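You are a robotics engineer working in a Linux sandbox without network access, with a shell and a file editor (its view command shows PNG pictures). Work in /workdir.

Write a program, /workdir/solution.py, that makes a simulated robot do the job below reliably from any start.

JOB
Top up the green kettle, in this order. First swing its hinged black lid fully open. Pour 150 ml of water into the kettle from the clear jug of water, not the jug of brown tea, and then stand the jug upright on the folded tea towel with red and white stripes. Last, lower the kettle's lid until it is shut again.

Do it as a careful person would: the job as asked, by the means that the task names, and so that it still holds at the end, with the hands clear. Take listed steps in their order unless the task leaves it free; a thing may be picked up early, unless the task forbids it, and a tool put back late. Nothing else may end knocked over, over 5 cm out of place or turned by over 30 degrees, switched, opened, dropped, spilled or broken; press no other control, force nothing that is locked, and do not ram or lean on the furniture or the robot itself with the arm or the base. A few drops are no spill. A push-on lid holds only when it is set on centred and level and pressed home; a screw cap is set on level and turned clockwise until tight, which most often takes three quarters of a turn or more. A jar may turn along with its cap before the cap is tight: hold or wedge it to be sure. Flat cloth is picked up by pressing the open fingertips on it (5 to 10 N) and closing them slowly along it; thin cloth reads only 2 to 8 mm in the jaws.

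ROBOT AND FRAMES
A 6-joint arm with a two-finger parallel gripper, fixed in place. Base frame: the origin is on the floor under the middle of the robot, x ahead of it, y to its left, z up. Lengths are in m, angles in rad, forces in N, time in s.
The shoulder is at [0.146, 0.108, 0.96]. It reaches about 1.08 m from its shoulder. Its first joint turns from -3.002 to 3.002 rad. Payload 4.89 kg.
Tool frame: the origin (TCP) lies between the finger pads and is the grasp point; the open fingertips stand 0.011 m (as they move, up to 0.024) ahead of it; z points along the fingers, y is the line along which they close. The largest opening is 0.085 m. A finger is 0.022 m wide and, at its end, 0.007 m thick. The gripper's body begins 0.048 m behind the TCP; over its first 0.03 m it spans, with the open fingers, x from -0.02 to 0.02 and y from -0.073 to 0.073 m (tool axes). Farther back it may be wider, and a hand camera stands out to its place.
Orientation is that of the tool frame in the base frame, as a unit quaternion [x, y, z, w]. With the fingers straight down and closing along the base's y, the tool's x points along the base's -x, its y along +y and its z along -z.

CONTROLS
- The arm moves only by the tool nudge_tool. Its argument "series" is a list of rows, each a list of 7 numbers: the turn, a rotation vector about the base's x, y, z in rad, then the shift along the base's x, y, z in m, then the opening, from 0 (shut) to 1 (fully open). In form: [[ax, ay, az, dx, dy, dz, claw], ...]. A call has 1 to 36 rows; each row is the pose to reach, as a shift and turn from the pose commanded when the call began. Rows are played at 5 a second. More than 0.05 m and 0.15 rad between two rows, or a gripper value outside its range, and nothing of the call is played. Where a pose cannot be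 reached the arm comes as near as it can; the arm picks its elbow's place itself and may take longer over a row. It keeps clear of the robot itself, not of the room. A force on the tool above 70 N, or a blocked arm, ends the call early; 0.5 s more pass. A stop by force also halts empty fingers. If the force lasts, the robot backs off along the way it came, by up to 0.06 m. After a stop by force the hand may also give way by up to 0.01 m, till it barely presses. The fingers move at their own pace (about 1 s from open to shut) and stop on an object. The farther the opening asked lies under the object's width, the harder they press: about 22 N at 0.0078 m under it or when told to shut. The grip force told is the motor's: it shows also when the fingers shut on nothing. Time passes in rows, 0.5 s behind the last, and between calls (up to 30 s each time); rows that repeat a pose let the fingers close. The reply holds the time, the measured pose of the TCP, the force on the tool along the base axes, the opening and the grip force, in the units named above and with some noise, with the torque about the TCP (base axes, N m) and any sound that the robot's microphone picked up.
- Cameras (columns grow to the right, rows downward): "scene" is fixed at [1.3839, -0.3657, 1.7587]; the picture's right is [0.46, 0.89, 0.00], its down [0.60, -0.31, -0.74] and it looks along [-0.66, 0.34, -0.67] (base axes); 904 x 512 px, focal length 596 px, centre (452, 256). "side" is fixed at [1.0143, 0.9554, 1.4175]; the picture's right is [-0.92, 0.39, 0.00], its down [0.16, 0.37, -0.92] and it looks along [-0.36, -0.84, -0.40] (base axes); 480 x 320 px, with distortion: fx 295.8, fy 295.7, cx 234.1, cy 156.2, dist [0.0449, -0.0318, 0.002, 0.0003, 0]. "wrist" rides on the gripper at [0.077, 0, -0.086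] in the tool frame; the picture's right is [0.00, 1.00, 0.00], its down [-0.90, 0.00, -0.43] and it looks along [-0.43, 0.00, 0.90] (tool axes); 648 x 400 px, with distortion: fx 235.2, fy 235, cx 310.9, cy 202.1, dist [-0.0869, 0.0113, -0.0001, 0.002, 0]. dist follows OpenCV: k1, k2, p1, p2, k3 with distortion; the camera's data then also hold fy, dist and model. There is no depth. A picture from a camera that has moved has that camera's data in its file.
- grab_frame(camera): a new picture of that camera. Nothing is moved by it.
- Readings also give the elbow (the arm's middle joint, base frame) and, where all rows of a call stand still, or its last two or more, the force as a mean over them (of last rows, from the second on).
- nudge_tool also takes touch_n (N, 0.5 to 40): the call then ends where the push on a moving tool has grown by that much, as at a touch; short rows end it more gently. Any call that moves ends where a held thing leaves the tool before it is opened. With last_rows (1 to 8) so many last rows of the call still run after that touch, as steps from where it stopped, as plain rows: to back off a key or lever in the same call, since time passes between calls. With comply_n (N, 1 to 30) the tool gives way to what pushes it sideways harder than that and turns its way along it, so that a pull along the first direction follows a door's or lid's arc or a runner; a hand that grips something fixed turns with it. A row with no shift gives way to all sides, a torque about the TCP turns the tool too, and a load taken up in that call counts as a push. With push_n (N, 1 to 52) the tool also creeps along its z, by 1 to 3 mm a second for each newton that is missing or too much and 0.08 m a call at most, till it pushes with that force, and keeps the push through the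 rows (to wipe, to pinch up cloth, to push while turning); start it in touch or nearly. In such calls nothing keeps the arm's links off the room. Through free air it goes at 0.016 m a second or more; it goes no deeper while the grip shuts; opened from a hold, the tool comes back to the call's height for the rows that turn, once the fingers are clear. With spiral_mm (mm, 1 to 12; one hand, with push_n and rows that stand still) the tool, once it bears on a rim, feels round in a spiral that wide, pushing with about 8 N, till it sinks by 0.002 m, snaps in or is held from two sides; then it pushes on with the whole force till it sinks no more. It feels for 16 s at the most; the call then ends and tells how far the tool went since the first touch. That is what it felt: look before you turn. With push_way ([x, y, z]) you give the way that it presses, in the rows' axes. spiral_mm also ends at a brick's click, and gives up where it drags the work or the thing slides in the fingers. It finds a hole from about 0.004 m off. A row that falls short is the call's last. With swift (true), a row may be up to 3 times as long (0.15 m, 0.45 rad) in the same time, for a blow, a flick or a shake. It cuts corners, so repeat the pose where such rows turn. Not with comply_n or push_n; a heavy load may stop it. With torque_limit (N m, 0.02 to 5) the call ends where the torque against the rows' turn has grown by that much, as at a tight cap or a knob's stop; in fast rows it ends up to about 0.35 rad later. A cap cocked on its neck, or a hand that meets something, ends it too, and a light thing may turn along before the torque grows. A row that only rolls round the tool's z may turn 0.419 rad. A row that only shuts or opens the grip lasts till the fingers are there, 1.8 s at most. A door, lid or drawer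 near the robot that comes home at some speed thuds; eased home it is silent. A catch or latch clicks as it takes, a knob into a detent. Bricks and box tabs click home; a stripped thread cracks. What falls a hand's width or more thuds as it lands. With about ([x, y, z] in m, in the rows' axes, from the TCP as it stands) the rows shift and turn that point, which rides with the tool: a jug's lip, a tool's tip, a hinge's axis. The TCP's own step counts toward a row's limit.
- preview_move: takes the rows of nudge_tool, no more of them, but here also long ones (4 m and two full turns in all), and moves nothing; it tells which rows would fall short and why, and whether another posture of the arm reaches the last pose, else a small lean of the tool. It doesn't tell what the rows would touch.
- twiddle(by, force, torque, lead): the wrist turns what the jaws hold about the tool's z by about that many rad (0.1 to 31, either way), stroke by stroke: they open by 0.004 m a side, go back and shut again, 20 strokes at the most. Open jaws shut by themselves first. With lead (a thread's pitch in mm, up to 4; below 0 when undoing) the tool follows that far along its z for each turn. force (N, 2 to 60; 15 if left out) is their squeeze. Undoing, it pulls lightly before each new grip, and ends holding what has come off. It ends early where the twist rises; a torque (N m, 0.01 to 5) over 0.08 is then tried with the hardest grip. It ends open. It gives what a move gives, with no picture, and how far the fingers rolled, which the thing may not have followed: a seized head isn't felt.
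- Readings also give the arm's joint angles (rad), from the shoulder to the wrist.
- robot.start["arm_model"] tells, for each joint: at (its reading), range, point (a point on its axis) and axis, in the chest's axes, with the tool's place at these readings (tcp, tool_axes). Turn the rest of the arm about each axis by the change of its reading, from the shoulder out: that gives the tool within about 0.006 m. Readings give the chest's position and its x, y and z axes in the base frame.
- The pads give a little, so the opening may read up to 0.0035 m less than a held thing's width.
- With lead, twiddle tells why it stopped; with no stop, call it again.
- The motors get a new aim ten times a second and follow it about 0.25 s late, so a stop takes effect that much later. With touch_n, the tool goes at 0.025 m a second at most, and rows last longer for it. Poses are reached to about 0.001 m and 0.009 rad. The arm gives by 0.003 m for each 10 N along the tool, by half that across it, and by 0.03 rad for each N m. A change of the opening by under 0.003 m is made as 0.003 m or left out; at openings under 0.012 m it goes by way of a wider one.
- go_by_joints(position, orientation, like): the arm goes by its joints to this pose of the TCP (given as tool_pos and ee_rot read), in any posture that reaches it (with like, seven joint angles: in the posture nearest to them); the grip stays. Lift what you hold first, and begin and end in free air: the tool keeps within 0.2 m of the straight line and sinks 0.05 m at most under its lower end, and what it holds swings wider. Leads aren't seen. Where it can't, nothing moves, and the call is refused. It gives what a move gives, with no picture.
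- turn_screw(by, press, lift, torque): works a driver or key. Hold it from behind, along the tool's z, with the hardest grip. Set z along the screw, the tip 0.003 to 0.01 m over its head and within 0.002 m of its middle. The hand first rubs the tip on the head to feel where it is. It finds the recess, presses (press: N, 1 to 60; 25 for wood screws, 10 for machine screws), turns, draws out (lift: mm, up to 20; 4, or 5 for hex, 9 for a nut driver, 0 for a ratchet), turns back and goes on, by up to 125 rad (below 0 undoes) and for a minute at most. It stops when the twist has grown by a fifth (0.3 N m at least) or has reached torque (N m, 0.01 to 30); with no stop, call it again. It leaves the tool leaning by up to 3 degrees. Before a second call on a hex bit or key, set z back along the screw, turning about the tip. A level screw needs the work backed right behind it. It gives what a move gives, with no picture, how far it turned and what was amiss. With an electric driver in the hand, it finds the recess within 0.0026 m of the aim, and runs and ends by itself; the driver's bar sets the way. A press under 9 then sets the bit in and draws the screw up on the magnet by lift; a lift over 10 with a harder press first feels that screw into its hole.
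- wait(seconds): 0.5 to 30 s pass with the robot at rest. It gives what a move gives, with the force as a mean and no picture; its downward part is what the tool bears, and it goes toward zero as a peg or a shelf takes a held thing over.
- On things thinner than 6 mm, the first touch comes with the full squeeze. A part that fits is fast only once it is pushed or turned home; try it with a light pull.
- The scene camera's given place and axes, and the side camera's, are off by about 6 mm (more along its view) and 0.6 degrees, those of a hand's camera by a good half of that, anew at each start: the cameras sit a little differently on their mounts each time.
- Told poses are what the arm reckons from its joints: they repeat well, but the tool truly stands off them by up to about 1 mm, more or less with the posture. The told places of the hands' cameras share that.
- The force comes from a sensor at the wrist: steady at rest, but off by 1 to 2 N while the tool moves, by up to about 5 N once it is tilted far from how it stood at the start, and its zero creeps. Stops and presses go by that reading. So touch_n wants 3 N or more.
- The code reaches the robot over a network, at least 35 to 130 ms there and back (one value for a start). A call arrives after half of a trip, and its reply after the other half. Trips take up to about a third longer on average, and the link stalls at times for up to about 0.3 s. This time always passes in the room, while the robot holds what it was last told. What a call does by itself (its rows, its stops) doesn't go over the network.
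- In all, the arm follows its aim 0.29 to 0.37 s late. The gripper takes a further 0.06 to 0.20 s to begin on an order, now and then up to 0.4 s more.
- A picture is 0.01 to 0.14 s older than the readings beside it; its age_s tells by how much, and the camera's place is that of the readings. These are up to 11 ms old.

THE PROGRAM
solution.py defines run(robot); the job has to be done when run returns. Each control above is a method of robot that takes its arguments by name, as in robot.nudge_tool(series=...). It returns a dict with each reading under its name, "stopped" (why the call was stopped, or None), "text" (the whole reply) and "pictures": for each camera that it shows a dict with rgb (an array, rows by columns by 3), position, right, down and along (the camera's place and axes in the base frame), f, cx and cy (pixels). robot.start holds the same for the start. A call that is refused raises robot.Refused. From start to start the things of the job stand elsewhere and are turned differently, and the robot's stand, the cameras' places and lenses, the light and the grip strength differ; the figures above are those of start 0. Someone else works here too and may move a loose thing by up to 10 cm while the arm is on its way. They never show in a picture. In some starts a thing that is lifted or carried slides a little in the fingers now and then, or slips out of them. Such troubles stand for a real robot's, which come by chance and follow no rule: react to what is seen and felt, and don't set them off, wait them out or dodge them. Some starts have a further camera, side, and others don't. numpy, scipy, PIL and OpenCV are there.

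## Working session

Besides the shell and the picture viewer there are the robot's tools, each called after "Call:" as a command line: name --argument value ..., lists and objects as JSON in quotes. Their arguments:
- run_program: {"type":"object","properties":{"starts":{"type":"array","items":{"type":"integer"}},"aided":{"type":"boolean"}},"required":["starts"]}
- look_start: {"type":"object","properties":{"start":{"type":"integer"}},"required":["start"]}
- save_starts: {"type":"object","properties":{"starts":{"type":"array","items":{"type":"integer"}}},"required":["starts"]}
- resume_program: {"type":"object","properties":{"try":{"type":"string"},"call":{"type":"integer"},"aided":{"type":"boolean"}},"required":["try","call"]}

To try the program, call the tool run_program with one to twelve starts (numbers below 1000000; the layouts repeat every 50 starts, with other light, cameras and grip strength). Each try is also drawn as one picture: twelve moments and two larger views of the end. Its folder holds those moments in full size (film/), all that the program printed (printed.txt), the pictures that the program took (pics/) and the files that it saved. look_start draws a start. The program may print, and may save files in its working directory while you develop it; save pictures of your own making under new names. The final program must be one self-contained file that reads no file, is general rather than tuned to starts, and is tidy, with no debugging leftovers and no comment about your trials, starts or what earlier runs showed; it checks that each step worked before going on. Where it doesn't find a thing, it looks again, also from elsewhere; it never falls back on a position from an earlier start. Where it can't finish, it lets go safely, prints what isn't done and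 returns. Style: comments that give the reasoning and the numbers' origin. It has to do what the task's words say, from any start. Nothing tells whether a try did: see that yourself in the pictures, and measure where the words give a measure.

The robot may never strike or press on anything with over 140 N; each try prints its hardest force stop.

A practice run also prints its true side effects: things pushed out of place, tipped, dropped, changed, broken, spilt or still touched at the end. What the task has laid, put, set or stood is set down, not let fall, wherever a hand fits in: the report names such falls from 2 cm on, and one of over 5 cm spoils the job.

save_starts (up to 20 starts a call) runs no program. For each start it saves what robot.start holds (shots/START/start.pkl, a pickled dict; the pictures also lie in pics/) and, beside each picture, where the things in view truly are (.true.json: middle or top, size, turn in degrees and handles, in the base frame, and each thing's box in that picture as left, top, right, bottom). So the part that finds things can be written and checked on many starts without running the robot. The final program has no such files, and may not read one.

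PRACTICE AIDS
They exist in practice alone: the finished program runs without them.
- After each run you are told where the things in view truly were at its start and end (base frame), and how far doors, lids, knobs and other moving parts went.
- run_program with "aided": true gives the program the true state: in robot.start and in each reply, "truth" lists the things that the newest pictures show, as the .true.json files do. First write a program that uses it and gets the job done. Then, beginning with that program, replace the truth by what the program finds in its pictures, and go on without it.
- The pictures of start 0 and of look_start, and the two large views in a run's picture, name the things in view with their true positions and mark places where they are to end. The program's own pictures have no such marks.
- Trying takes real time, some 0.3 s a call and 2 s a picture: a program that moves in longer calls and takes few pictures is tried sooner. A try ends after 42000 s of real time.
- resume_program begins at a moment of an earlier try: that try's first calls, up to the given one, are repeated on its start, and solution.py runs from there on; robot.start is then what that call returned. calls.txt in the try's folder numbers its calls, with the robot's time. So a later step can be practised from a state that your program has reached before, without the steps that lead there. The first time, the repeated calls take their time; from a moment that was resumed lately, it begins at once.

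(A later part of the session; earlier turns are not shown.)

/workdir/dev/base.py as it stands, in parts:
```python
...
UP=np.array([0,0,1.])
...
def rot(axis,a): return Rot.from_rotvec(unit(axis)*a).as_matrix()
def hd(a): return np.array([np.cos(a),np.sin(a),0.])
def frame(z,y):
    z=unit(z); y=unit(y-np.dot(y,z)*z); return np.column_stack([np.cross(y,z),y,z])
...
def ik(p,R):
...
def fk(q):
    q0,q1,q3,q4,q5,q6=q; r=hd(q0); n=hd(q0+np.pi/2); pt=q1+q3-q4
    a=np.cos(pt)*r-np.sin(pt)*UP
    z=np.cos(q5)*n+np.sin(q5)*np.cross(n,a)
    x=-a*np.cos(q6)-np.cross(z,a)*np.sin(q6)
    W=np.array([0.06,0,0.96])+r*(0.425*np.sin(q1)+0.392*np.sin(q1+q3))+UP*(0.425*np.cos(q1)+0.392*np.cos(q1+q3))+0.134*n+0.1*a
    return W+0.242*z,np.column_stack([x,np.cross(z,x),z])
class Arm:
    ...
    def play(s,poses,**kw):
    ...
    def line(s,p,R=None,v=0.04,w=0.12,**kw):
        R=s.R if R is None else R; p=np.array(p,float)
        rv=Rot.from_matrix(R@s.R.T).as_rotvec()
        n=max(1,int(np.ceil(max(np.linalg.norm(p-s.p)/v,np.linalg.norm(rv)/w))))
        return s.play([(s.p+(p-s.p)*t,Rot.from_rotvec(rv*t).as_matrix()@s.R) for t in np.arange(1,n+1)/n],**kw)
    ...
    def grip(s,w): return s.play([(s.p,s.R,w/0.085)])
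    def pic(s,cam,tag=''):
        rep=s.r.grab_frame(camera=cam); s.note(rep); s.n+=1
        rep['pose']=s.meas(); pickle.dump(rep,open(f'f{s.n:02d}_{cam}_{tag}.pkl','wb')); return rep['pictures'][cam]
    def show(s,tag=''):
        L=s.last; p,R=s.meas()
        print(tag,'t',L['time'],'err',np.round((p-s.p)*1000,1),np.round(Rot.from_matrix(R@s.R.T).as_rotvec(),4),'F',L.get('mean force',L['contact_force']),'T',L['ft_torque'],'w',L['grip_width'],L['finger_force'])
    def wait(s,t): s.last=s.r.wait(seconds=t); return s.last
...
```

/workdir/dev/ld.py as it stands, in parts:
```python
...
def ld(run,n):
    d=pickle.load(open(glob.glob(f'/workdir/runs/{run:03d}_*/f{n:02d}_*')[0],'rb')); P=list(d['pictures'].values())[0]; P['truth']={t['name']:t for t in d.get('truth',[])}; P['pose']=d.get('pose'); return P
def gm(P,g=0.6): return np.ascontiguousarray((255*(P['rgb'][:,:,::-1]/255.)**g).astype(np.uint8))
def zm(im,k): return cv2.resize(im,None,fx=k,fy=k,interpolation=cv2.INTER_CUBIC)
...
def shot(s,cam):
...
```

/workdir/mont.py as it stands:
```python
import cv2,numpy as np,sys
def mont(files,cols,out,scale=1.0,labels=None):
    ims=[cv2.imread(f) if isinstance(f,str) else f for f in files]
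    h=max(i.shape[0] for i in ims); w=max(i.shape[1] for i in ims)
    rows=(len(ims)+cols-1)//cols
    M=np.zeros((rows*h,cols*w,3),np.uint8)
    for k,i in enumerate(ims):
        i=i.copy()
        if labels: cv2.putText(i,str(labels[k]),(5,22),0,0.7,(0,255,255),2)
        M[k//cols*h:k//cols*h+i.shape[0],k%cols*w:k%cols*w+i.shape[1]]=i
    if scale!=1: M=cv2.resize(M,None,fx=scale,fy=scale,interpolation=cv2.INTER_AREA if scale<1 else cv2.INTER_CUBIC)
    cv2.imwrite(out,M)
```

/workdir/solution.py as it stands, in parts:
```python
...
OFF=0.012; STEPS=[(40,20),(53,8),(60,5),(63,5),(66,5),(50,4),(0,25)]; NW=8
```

View /workdir/v/a.png

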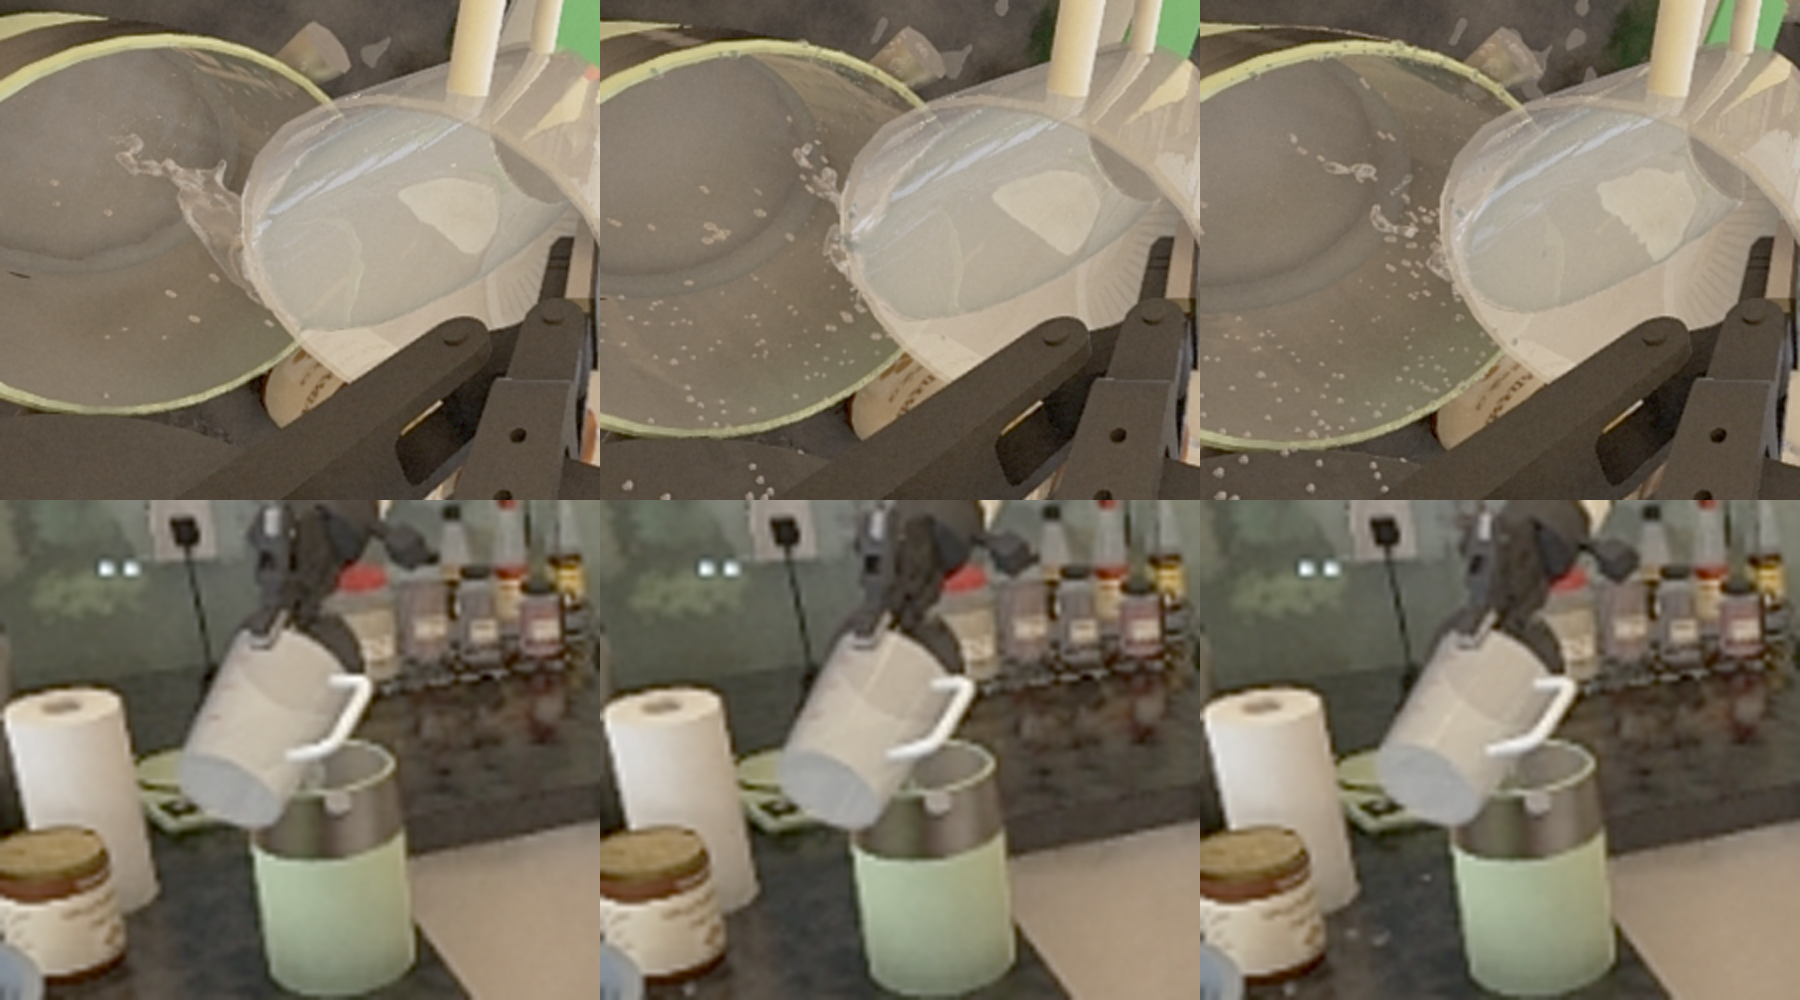

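```bash
cd /workdir; ls -l --time-style=full-iso runs/008*/ | awk '{print $7,$9}' | sed -n '2,4p;12,20p'; ls -l --time-style=full-iso dev/e6.py; cat > dev/e6.py <<'E'
def run(robot):
    A=Arm(robot); A.claw=0; T=A.truth
    K=np.array([0.739,-0.26,1.07])
    g=np.array([0.048,0,0.122]); G=frame([-0.07,0,-1],np.array([1.,0,0]))
    def tool(o,RJ): return o+RJ@g,RJ@G
    lipj=np.array([-0.0495,0,0.13]); az=-np.pi/2-0.75
    def pour(t):
        RJ=rot(UP,az+np.pi)@rot([0,1,0],-np.radians(t))
        lip=K+OFF*hd(az)+np.interp(t,[0,20,40],[0.17,0.09,0])*hd(2.3); lip[2]=1.065+np.interp(t,[0,20,40,50,55,60,70,80],[0.145,0.14,0.11,0.075,0.062,0.052,0.036,0.02])
        return tool(lip-RJ@lipj,RJ)
    A.line(*pour(0),v=0.01); A.wait(2); A.pic('wrist','p0'); print(A.truth['water jug'])
    A.play([pour(x) for x in np.linspace(0,50,25)[1:]]); A.wait(1); A.show('50'); A.pic('wrist','p50')
    A.play([pour(x) for x in PROF]); A.show('done'); A.pic('wrist','p50'); A.wait(3); A.show('50'); A.pic('wrist','p50')
    A.play([pour(x) for x in np.linspace(50,0,25)[1:]])
    A.wait(2); A.show('p0'); A.pic('wrist','p0'); print(A.truth['water jug'])
PROF=[55,61,66,68,68,68,68,61,54,50]
E
cat dev/base.py dev/e6.py > solution.py
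```

```text
00:00:00.000000000 calls.txt
09:41:55.704479118 f01_wrist_p0.pkl
09:46:59.770156082 f02_wrist_p60.pkl
10:07:40.070287353 f10_scene_p66.pkl
10:17:19.518661527 f11_wrist_p0.pkl
10:18:17.341962636 film
00:00:00.000000000 film.png
10:17:19.504109337 pics
10:17:19.518661527 printed.txt
09:39:45.265406870 solution.py
-rw-r--r-- 1 agent agent 1040 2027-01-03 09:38:31.983753055 +0000 dev/e6.py
```

Call:
resume_program --try "007_start6" --call 48 --aided true

```text
start 6: the program crashed; ended at 83 s after 0 calls; force stops 0; side effects: water jug is still touched; picture: runs/009_start6/film.png
truly, at the start (base frame, m): kettle lid middle [0.739, -0.26, 1.071], turned to -0.0 degrees (shut 0.0, open 95.0); water jug middle [0.726, 0.052, 0.935], turned -97.0 degrees; kettle middle [0.737, -0.287, 0.967], turned -94.0 degrees; folded tea towel middle [0.778, 0.439, 0.878], turned -114.0 degrees
truly, at the end (base frame, m): kettle lid middle [0.734, -0.33, 1.133], turned to 95.0 degrees (shut 0.0, open 95.0); water jug middle [0.678, -0.093, 1.135], turned 122.0 degrees; kettle middle [0.737, -0.287, 0.967], turned -94.0 degrees; folded tea towel middle [0.778, 0.439, 0.878], turned -114.0 degrees; rice bowl middle [0.972, -0.1, 0.897], turned -90.0 degrees; food box lid middle [1.01, 0.04, 0.938], turned -84.0 degrees; food box middle [1.01, 0.04, 0.903], turned -84.0 degrees
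truly, parts that move: kettle lid turns from 0 (shut) to 95 (open) degrees: -0 at the start, -0 to 95 on the way, 95 at the end
Traceback (most recent call last):
  File "solution.py", line 84, in run
    A.line(*pour(0),v=0.01); A.wait(2); A.pic('wrist','p0'); print(A.truth['water jug'])
            ~~~~^^^
  File "solution.py", line 82, in pour
    lip=K+OFF*hd(az)+np.interp(t,[0,20,40],[0.17,0.09,0])*hd(2.3); lip[2]=1.065+np.interp(t,[0,20,40,50,55,60,70,80],[0.145,0.14,0.11,0.075,0.062,0.052,0.036,0.02])
          ^^^
NameError: name 'OFF' is not defined
```

```bash
cd /workdir; for r in 007 008; do ls -l --time-style=+%T runs/$r*/*.pkl runs/$r*/solution.py | awk '{n=split($7,a,"/"); printf "%s %s; ",$6,a[n]}'; echo; done; grep grab runs/008*/calls.txt | tail -11 | tr '\n' ';'; echo "OFF=0.012" >> dev/e6.py; sed -i "s/A.wait(3); A.show('50'); A.pic('wrist','p50')/pass/; s/A.wait(1); A.show('50'); A.pic('wrist','p50')/A.pic('wrist','p50')/; s/np.linspace(50,0,25)\[1:\]\])/np.linspace(50,30,6)[1:]]); A.pic('wrist','p30'); A.play([pour(x) for x in np.linspace(30,0,11)[1:]]); A.pic('wrist','p0')/" dev/e6.py; cat dev/base.py dev/e6.py > solution.py
```

```text
08:48:48 f01_scene_.pkl; 08:48:55 f02_wrist_pre.pkl; 08:48:58 f03_wrist_at.pkl; 08:49:06 f04_wrist_grip.pkl; 08:49:14 f05_wrist_lift.pkl; 08:49:49 f06_wrist_lift.pkl; 08:49:50 f07_side_lift.pkl; 08:50:13 f08_wrist_p0.pkl; 08:50:23 f09_scene_p40.pkl; 08:50:34 f10_wrist_p40.pkl; 08:51:48 f11_scene_p52.pkl; 08:52:56 f12_wrist_p52.pkl; 08:54:20 f13_scene_p55.pkl; 08:56:53 f14_wrist_p55.pkl; 08:58:20 f15_scene_p58.pkl; 09:03:59 f16_wrist_p58.pkl; 09:05:57 f17_scene_p61.pkl; 09:11:16 f18_wrist_p61.pkl; 09:13:00 f19_scene_p64.pkl; 09:17:48 f20_wrist_p64.pkl; 09:19:33 f21_scene_p67.pkl; 09:24:21 f22_wrist_p67.pkl; 09:25:58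 f23_scene_p70.pkl; 09:30:08 f24_wrist_p70.pkl; 09:31:46 f25_wrist_p0.pkl; 09:32:09 f26_wrist_towel.pkl; 09:32:44 f27_wrist_set.pkl; 09:32:49 f28_wrist_end.pkl; 09:32:51 f29_scene_end.pkl; 08:48:46 solution.py; 
09:41:55 f01_wrist_p0.pkl; 09:46:59 f02_wrist_p60.pkl; 09:47:05 f03_side_p60.pkl; 09:47:11 f04_scene_p60.pkl; 09:57:42 f05_wrist_p63.pkl; 09:57:48 f06_side_p63.pkl; 09:57:54 f07_scene_p63.pkl; 10:07:24 f08_wrist_p66.pkl; 10:07:32 f09_side_p66.pkl; 10:07:40 f10_scene_p66.pkl; 10:17:19 f11_wrist_p0.pkl; 09:39:45 solution.py; 
50 84.0 s grab_frame;54 92.8 s grab_frame;55 92.8 s grab_frame;56 92.9 s grab_frame;66 103.0 s grab_frame;67 103.1 s grab_frame;68 103.2 s grab_frame;78 113.5 s grab_frame;79 113.5 s grab_frame;80 113.6 s grab_frame;92 131.8 s grab_frame;
```

Call:
resume_program --try "007_start6" --call 48 --aided true

```text
start 6: the program ran to its end; ended at 102 s after 13 calls; force stops 0; side effects: water jug is still touched; picture: runs/010_start6/film.png
truly, at the start (base frame, m): kettle lid middle [0.739, -0.26, 1.071], turned to -0.0 degrees (shut 0.0, open 95.0); water jug middle [0.726, 0.052, 0.935], turned -97.0 degrees; kettle middle [0.737, -0.287, 0.967], turned -94.0 degrees; folded tea towel middle [0.778, 0.439, 0.878], turned -114.0 degrees
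truly, at the end (base frame, m): kettle lid middle [0.734, -0.33, 1.133], turned to 95.0 degrees (shut 0.0, open 95.0); water jug middle [0.64, -0.088, 1.137], turned 122.0 degrees; kettle middle [0.737, -0.287, 0.967], turned -94.0 degrees; folded tea towel middle [0.778, 0.439, 0.878], turned -114.0 degrees; rice bowl middle [0.972, -0.1, 0.897], turned -90.0 degrees; food box lid middle [1.01, 0.04, 0.938], turned -84.0 degrees
truly, parts that move: kettle lid turns from 0 (shut) to 95 (open) degrees: -0 at the start, -0 to 95 on the way, 95 at the end
{'name': 'water jug', 'centre': [0.64, -0.088, 1.136], 'size': [0.146, 0.099, 0.13], 'yaw': 122.0, 'tilt': 1, 'foot_top_z': [1.07, 1.202]}
done t 94.9 err [-0.4 -0.5  0.3] [ 0.0005 -0.0021 -0.0006] F [1.3, -2.0, -5.1] T [0.23, 0.13, 0.27] w 0.0065 26.4
p0 t 102.1 err [-0.3 -0.   0.8] [ 0.0041 -0.0033  0.0001] F [0.73, 0.38, -2.85] T [0.07, -0.02, 0.0] w 0.0065 26.8
{'name': 'water jug', 'centre': [0.64, -0.088, 1.137], 'size': [0.146, 0.099, 0.13], 'yaw': 122.0, 'tilt': 1, 'foot_top_z': [1.071, 1.203]}
```

```bash
cd /workdir; for r in 010; do ls -l --time-style=+%T runs/$r*/*.pkl runs/$r*/solution.py | awk '{n=split($7,a,"/"); printf "%s %s; ",$6,a[n]}'; echo; done; tail -15 runs/010*/calls.txt | tr '\n' ';'
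```

```text
11:00:12 f01_wrist_p0.pkl; 11:01:33 f02_wrist_p50.pkl; 11:04:41 f03_wrist_p50.pkl; 11:06:17 f04_wrist_p30.pkl; 11:06:27 f05_wrist_p0.pkl; 11:06:36 f06_wrist_p0.pkl; 10:59:58 solution.py; 
47 81.0 s nudge_tool;48 82.5 s wait;49 84.0 s nudge_tool;50 86.5 s wait;51 86.6 s grab_frame;52 92.2 s nudge_tool;53 92.2 s grab_frame;54 94.9 s nudge_tool;55 95.0 s grab_frame;56 96.7 s nudge_tool;57 96.7 s grab_frame;58 99.5 s nudge_tool;59 99.6 s grab_frame;60 102.1 s wait;61 102.2 s grab_frame;
```

```bash
cd /workdir/dev; python3 -c "
from ld import *
def st(im):
    im=im.astype(float); lo,hi=np.percentile(im,25),np.percentile(im,99); return np.clip((im-lo)/(hi-lo)*255,0,255).astype(np.uint8)
mont([zm(st(gm(ld(10,i),1)[110:320,100:325]),2.6) for i in (1,6)]+[zm(st(gm(ld(4,2),1)[110:320,200:425]),2.6)],3,'../v/a.png',1)
mont([zm(gm(shot(s,'wrist'),1)[170:350,130:550],1) for s in range(20)],4,'../v/b.png',1,list(range(20)))
"
```

```text
(no output)
```

View /workdir/v/a.png

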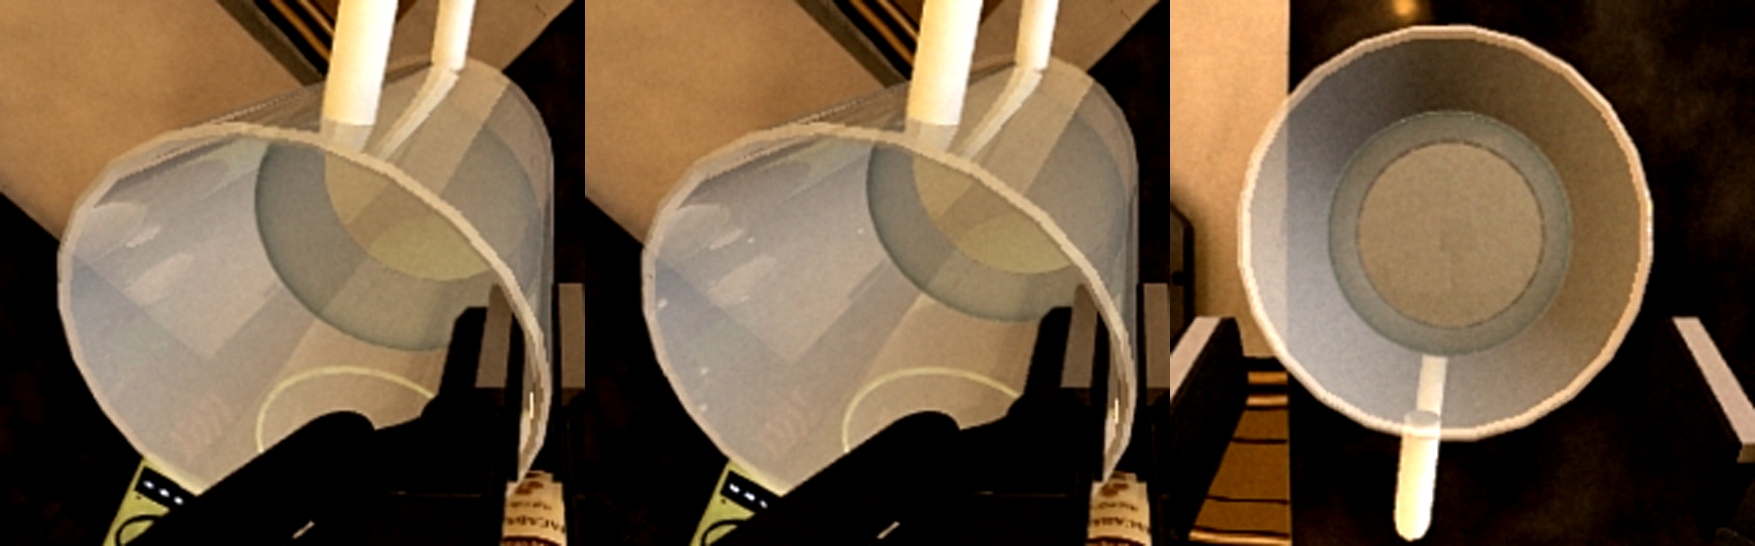

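View /workdir/v/b.png

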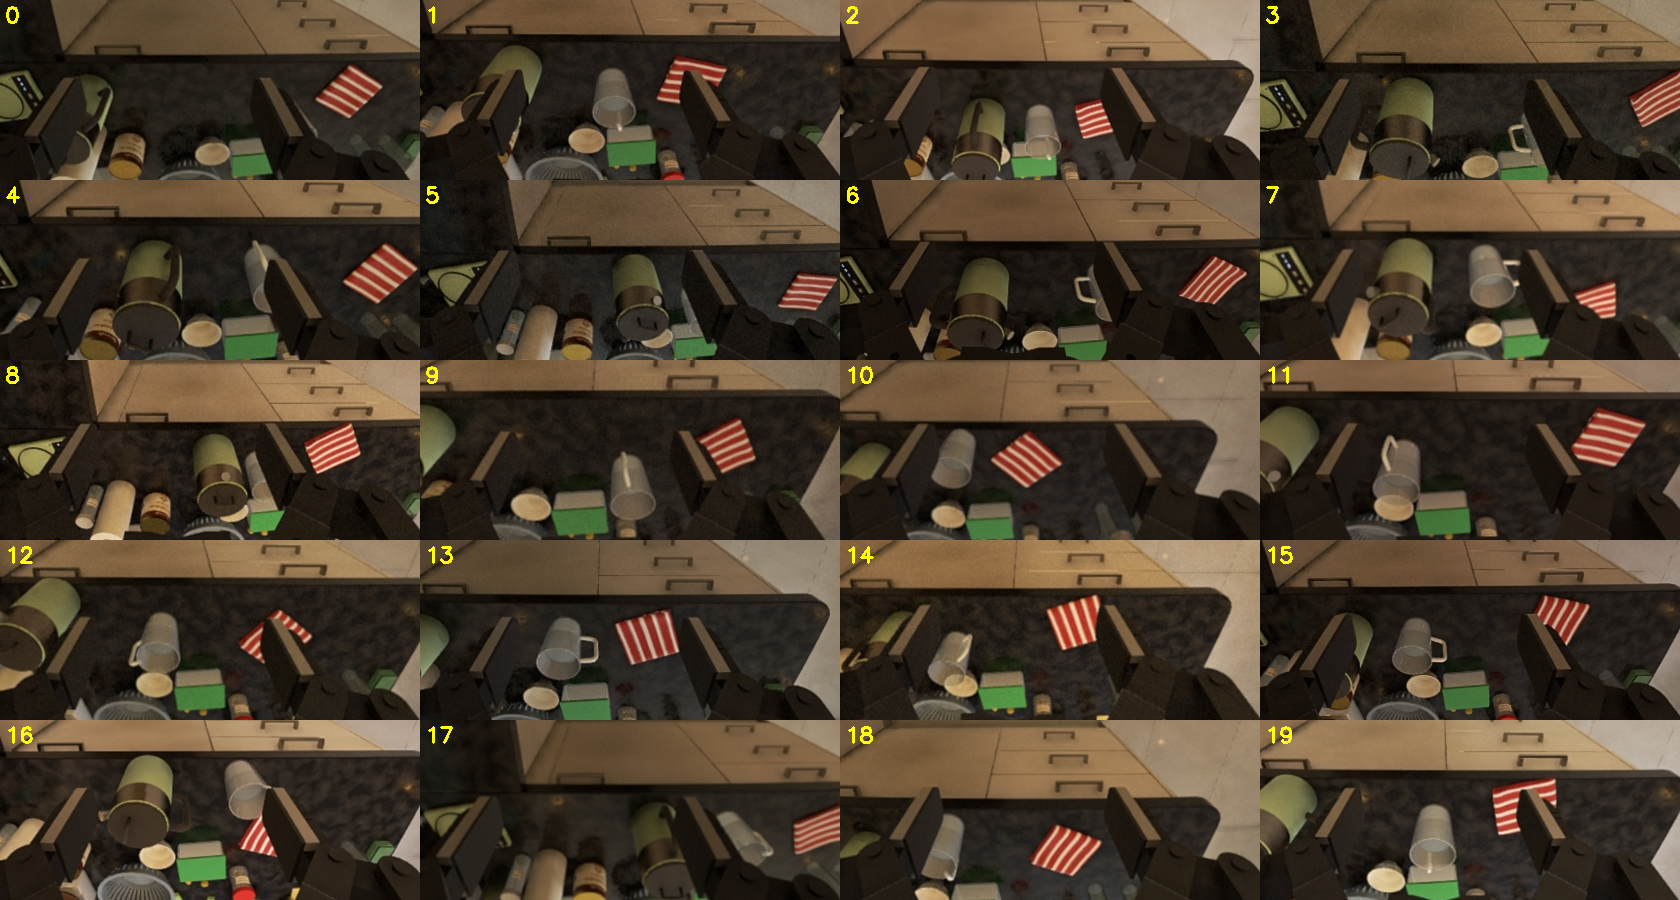

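```bash
cd /workdir; cat > dev/e7.py <<'E'
import re
def run(robot):
    A=Arm(robot); q=ik(A.p,A.R)
    def prev(qs,c):
        rows=[]
        for q in qs:
            p,R=fk(q); rows.append([*map(float,Rot.from_matrix(R@A.R.T).as_rotvec()),*map(float,p-A.p),c])
        return robot.preview_move(series=rows)
    A.grip(0.006)
    for end in (2.96,0.15):
      print('end',end, np.linspace(-3,3,13))
      for q4 in (0.3,0.9,1.5,2.1,2.7):
        out=[]
        for q6 in np.linspace(-3,3,13) if end>2 else (-3,-1.5,0,1.5):
            a=np.array([-0.3,0.4,1.1,q4,1.57,q6]); b=a.copy(); b[4]=end
            qs=list(np.linspace(q,a,9)[1:])+list(np.linspace(a,b,29)[1:])
            r=prev(qs,0.07)
            m=re.search(r'\(row (\d+): ([^;]*)',r['text'])
            out.append('ok' if 'would fall short' not in r or not m else f"{qs[int(m[1])-1][4]:.2f}"+('' if 'body' in m[2] else m[2][:14]))
        print(q4,' '.join(out))
    print(prev([q],0.07))
E
cat dev/base.py dev/e7.py > solution.py
```

```text
(no output)
```

Call:
run_program --starts '[6]' --aided true

```text
start 6: the program ran to its end; ended at 7 s after 87 calls; force stops 0; side effects: none; picture: runs/011_start6/film.png
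truly, at the start (base frame, m): kettle lid middle [0.739, -0.26, 1.071], turned to -0.0 degrees (shut 0.0, open 95.0); water jug middle [0.726, 0.052, 0.935], turned -97.0 degrees; kettle middle [0.737, -0.287, 0.967], turned -94.0 degrees; folded tea towel middle [0.778, 0.439, 0.878], turned -114.0 degrees
truly, at the end (base frame, m): kettle lid middle [0.739, -0.26, 1.071], turned to -0.0 degrees (shut 0.0, open 95.0); water jug middle [0.726, 0.052, 0.935], turned -97.0 degrees; kettle middle [0.737, -0.287, 0.967], turned -94.0 degrees; folded tea towel middle [0.778, 0.439, 0.878], turned -114.0 degrees
truly, parts that move: kettle lid turns from 0 (shut) to 95 (open) degrees: -0 at the start, -0 to -0 on the way, -0 at the end
end 2.96 [-3.  -2.5 -2.  -1.5 -1.  -0.5  0.   0.5  1.   1.5  2.   2.5  3. ]
0.3 2.22joint 6 at its 2.86 2.66 2.61 ok ok ok ok ok 2.66 2.81 ok 1.57joint 6 at its
0.9 2.86 ok 2.96 2.96 ok ok ok ok 2.96 2.96 ok ok 1.57joint 6 at its
1.5 ok ok 2.91 2.91 ok ok ok ok 2.86 2.91 ok ok 1.57joint 6 at its
2.1 ok ok 2.86 2.91 ok ok ok ok 2.86 2.86 ok 2.61joint 3 at its 1.57joint 6 at its
2.7 ok ok 2.86 2.91 ok ok ok ok 2.91 2.86 2.76joint 3 at its 2.07joint 3 at its 1.57joint 3 at its
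end 0.15 [-3.  -2.5 -2.  -1.5 -1.  -0.5  0.   0.5  1.   1.5  2.   2.5  3. ]
0.3 ok ok ok ok
0.9 ok ok ok ok
1.5 ok ok ok ok
2.1 0.30joint 3 at its ok ok ok
2.7 0.91joint 3 at its ok ok ok
{'stopped': None, 'text': 'every row is in reach', 'every row is in reach': '', 'truth': [{'name': 'kettle lid', 'centre': [0.739, -0.26, 1.071], 'handles': [[0.74, -0.241, 1.098]], 'moves': 'turns', 'axis': [1.0, -0.07, 0.0], 'pivot': [0.735, -0.323, 1.07], 'now': -0.0, 'shut_open': [0.0, 95.0]}, {'name': 'water jug', 'centre': [0.726, 0.052, 0.935], 'size': [0.146, 0.099, 0.13], 'yaw': -97.0, 'tilt': 0, 'foot_top_z': [0.87, 1.0]}, {'name': 'kettle', 'centre': [0.737, -0.287, 0.967], 'size': [0.184, 0.132, 0.195], 'yaw': -94.0, 'tilt': 0, 'foot_top_z': [0.87, 1.065]}, {'name': 'folded tea towel', 'centre': [0.778, 0.439, 0.878], 'size': [0.158, 0.164, 0.017], 'yaw': -114.0, 'tilt': 0, 'foot_top_z': [0.869, 0.887]}], 'pictures': {}}
```

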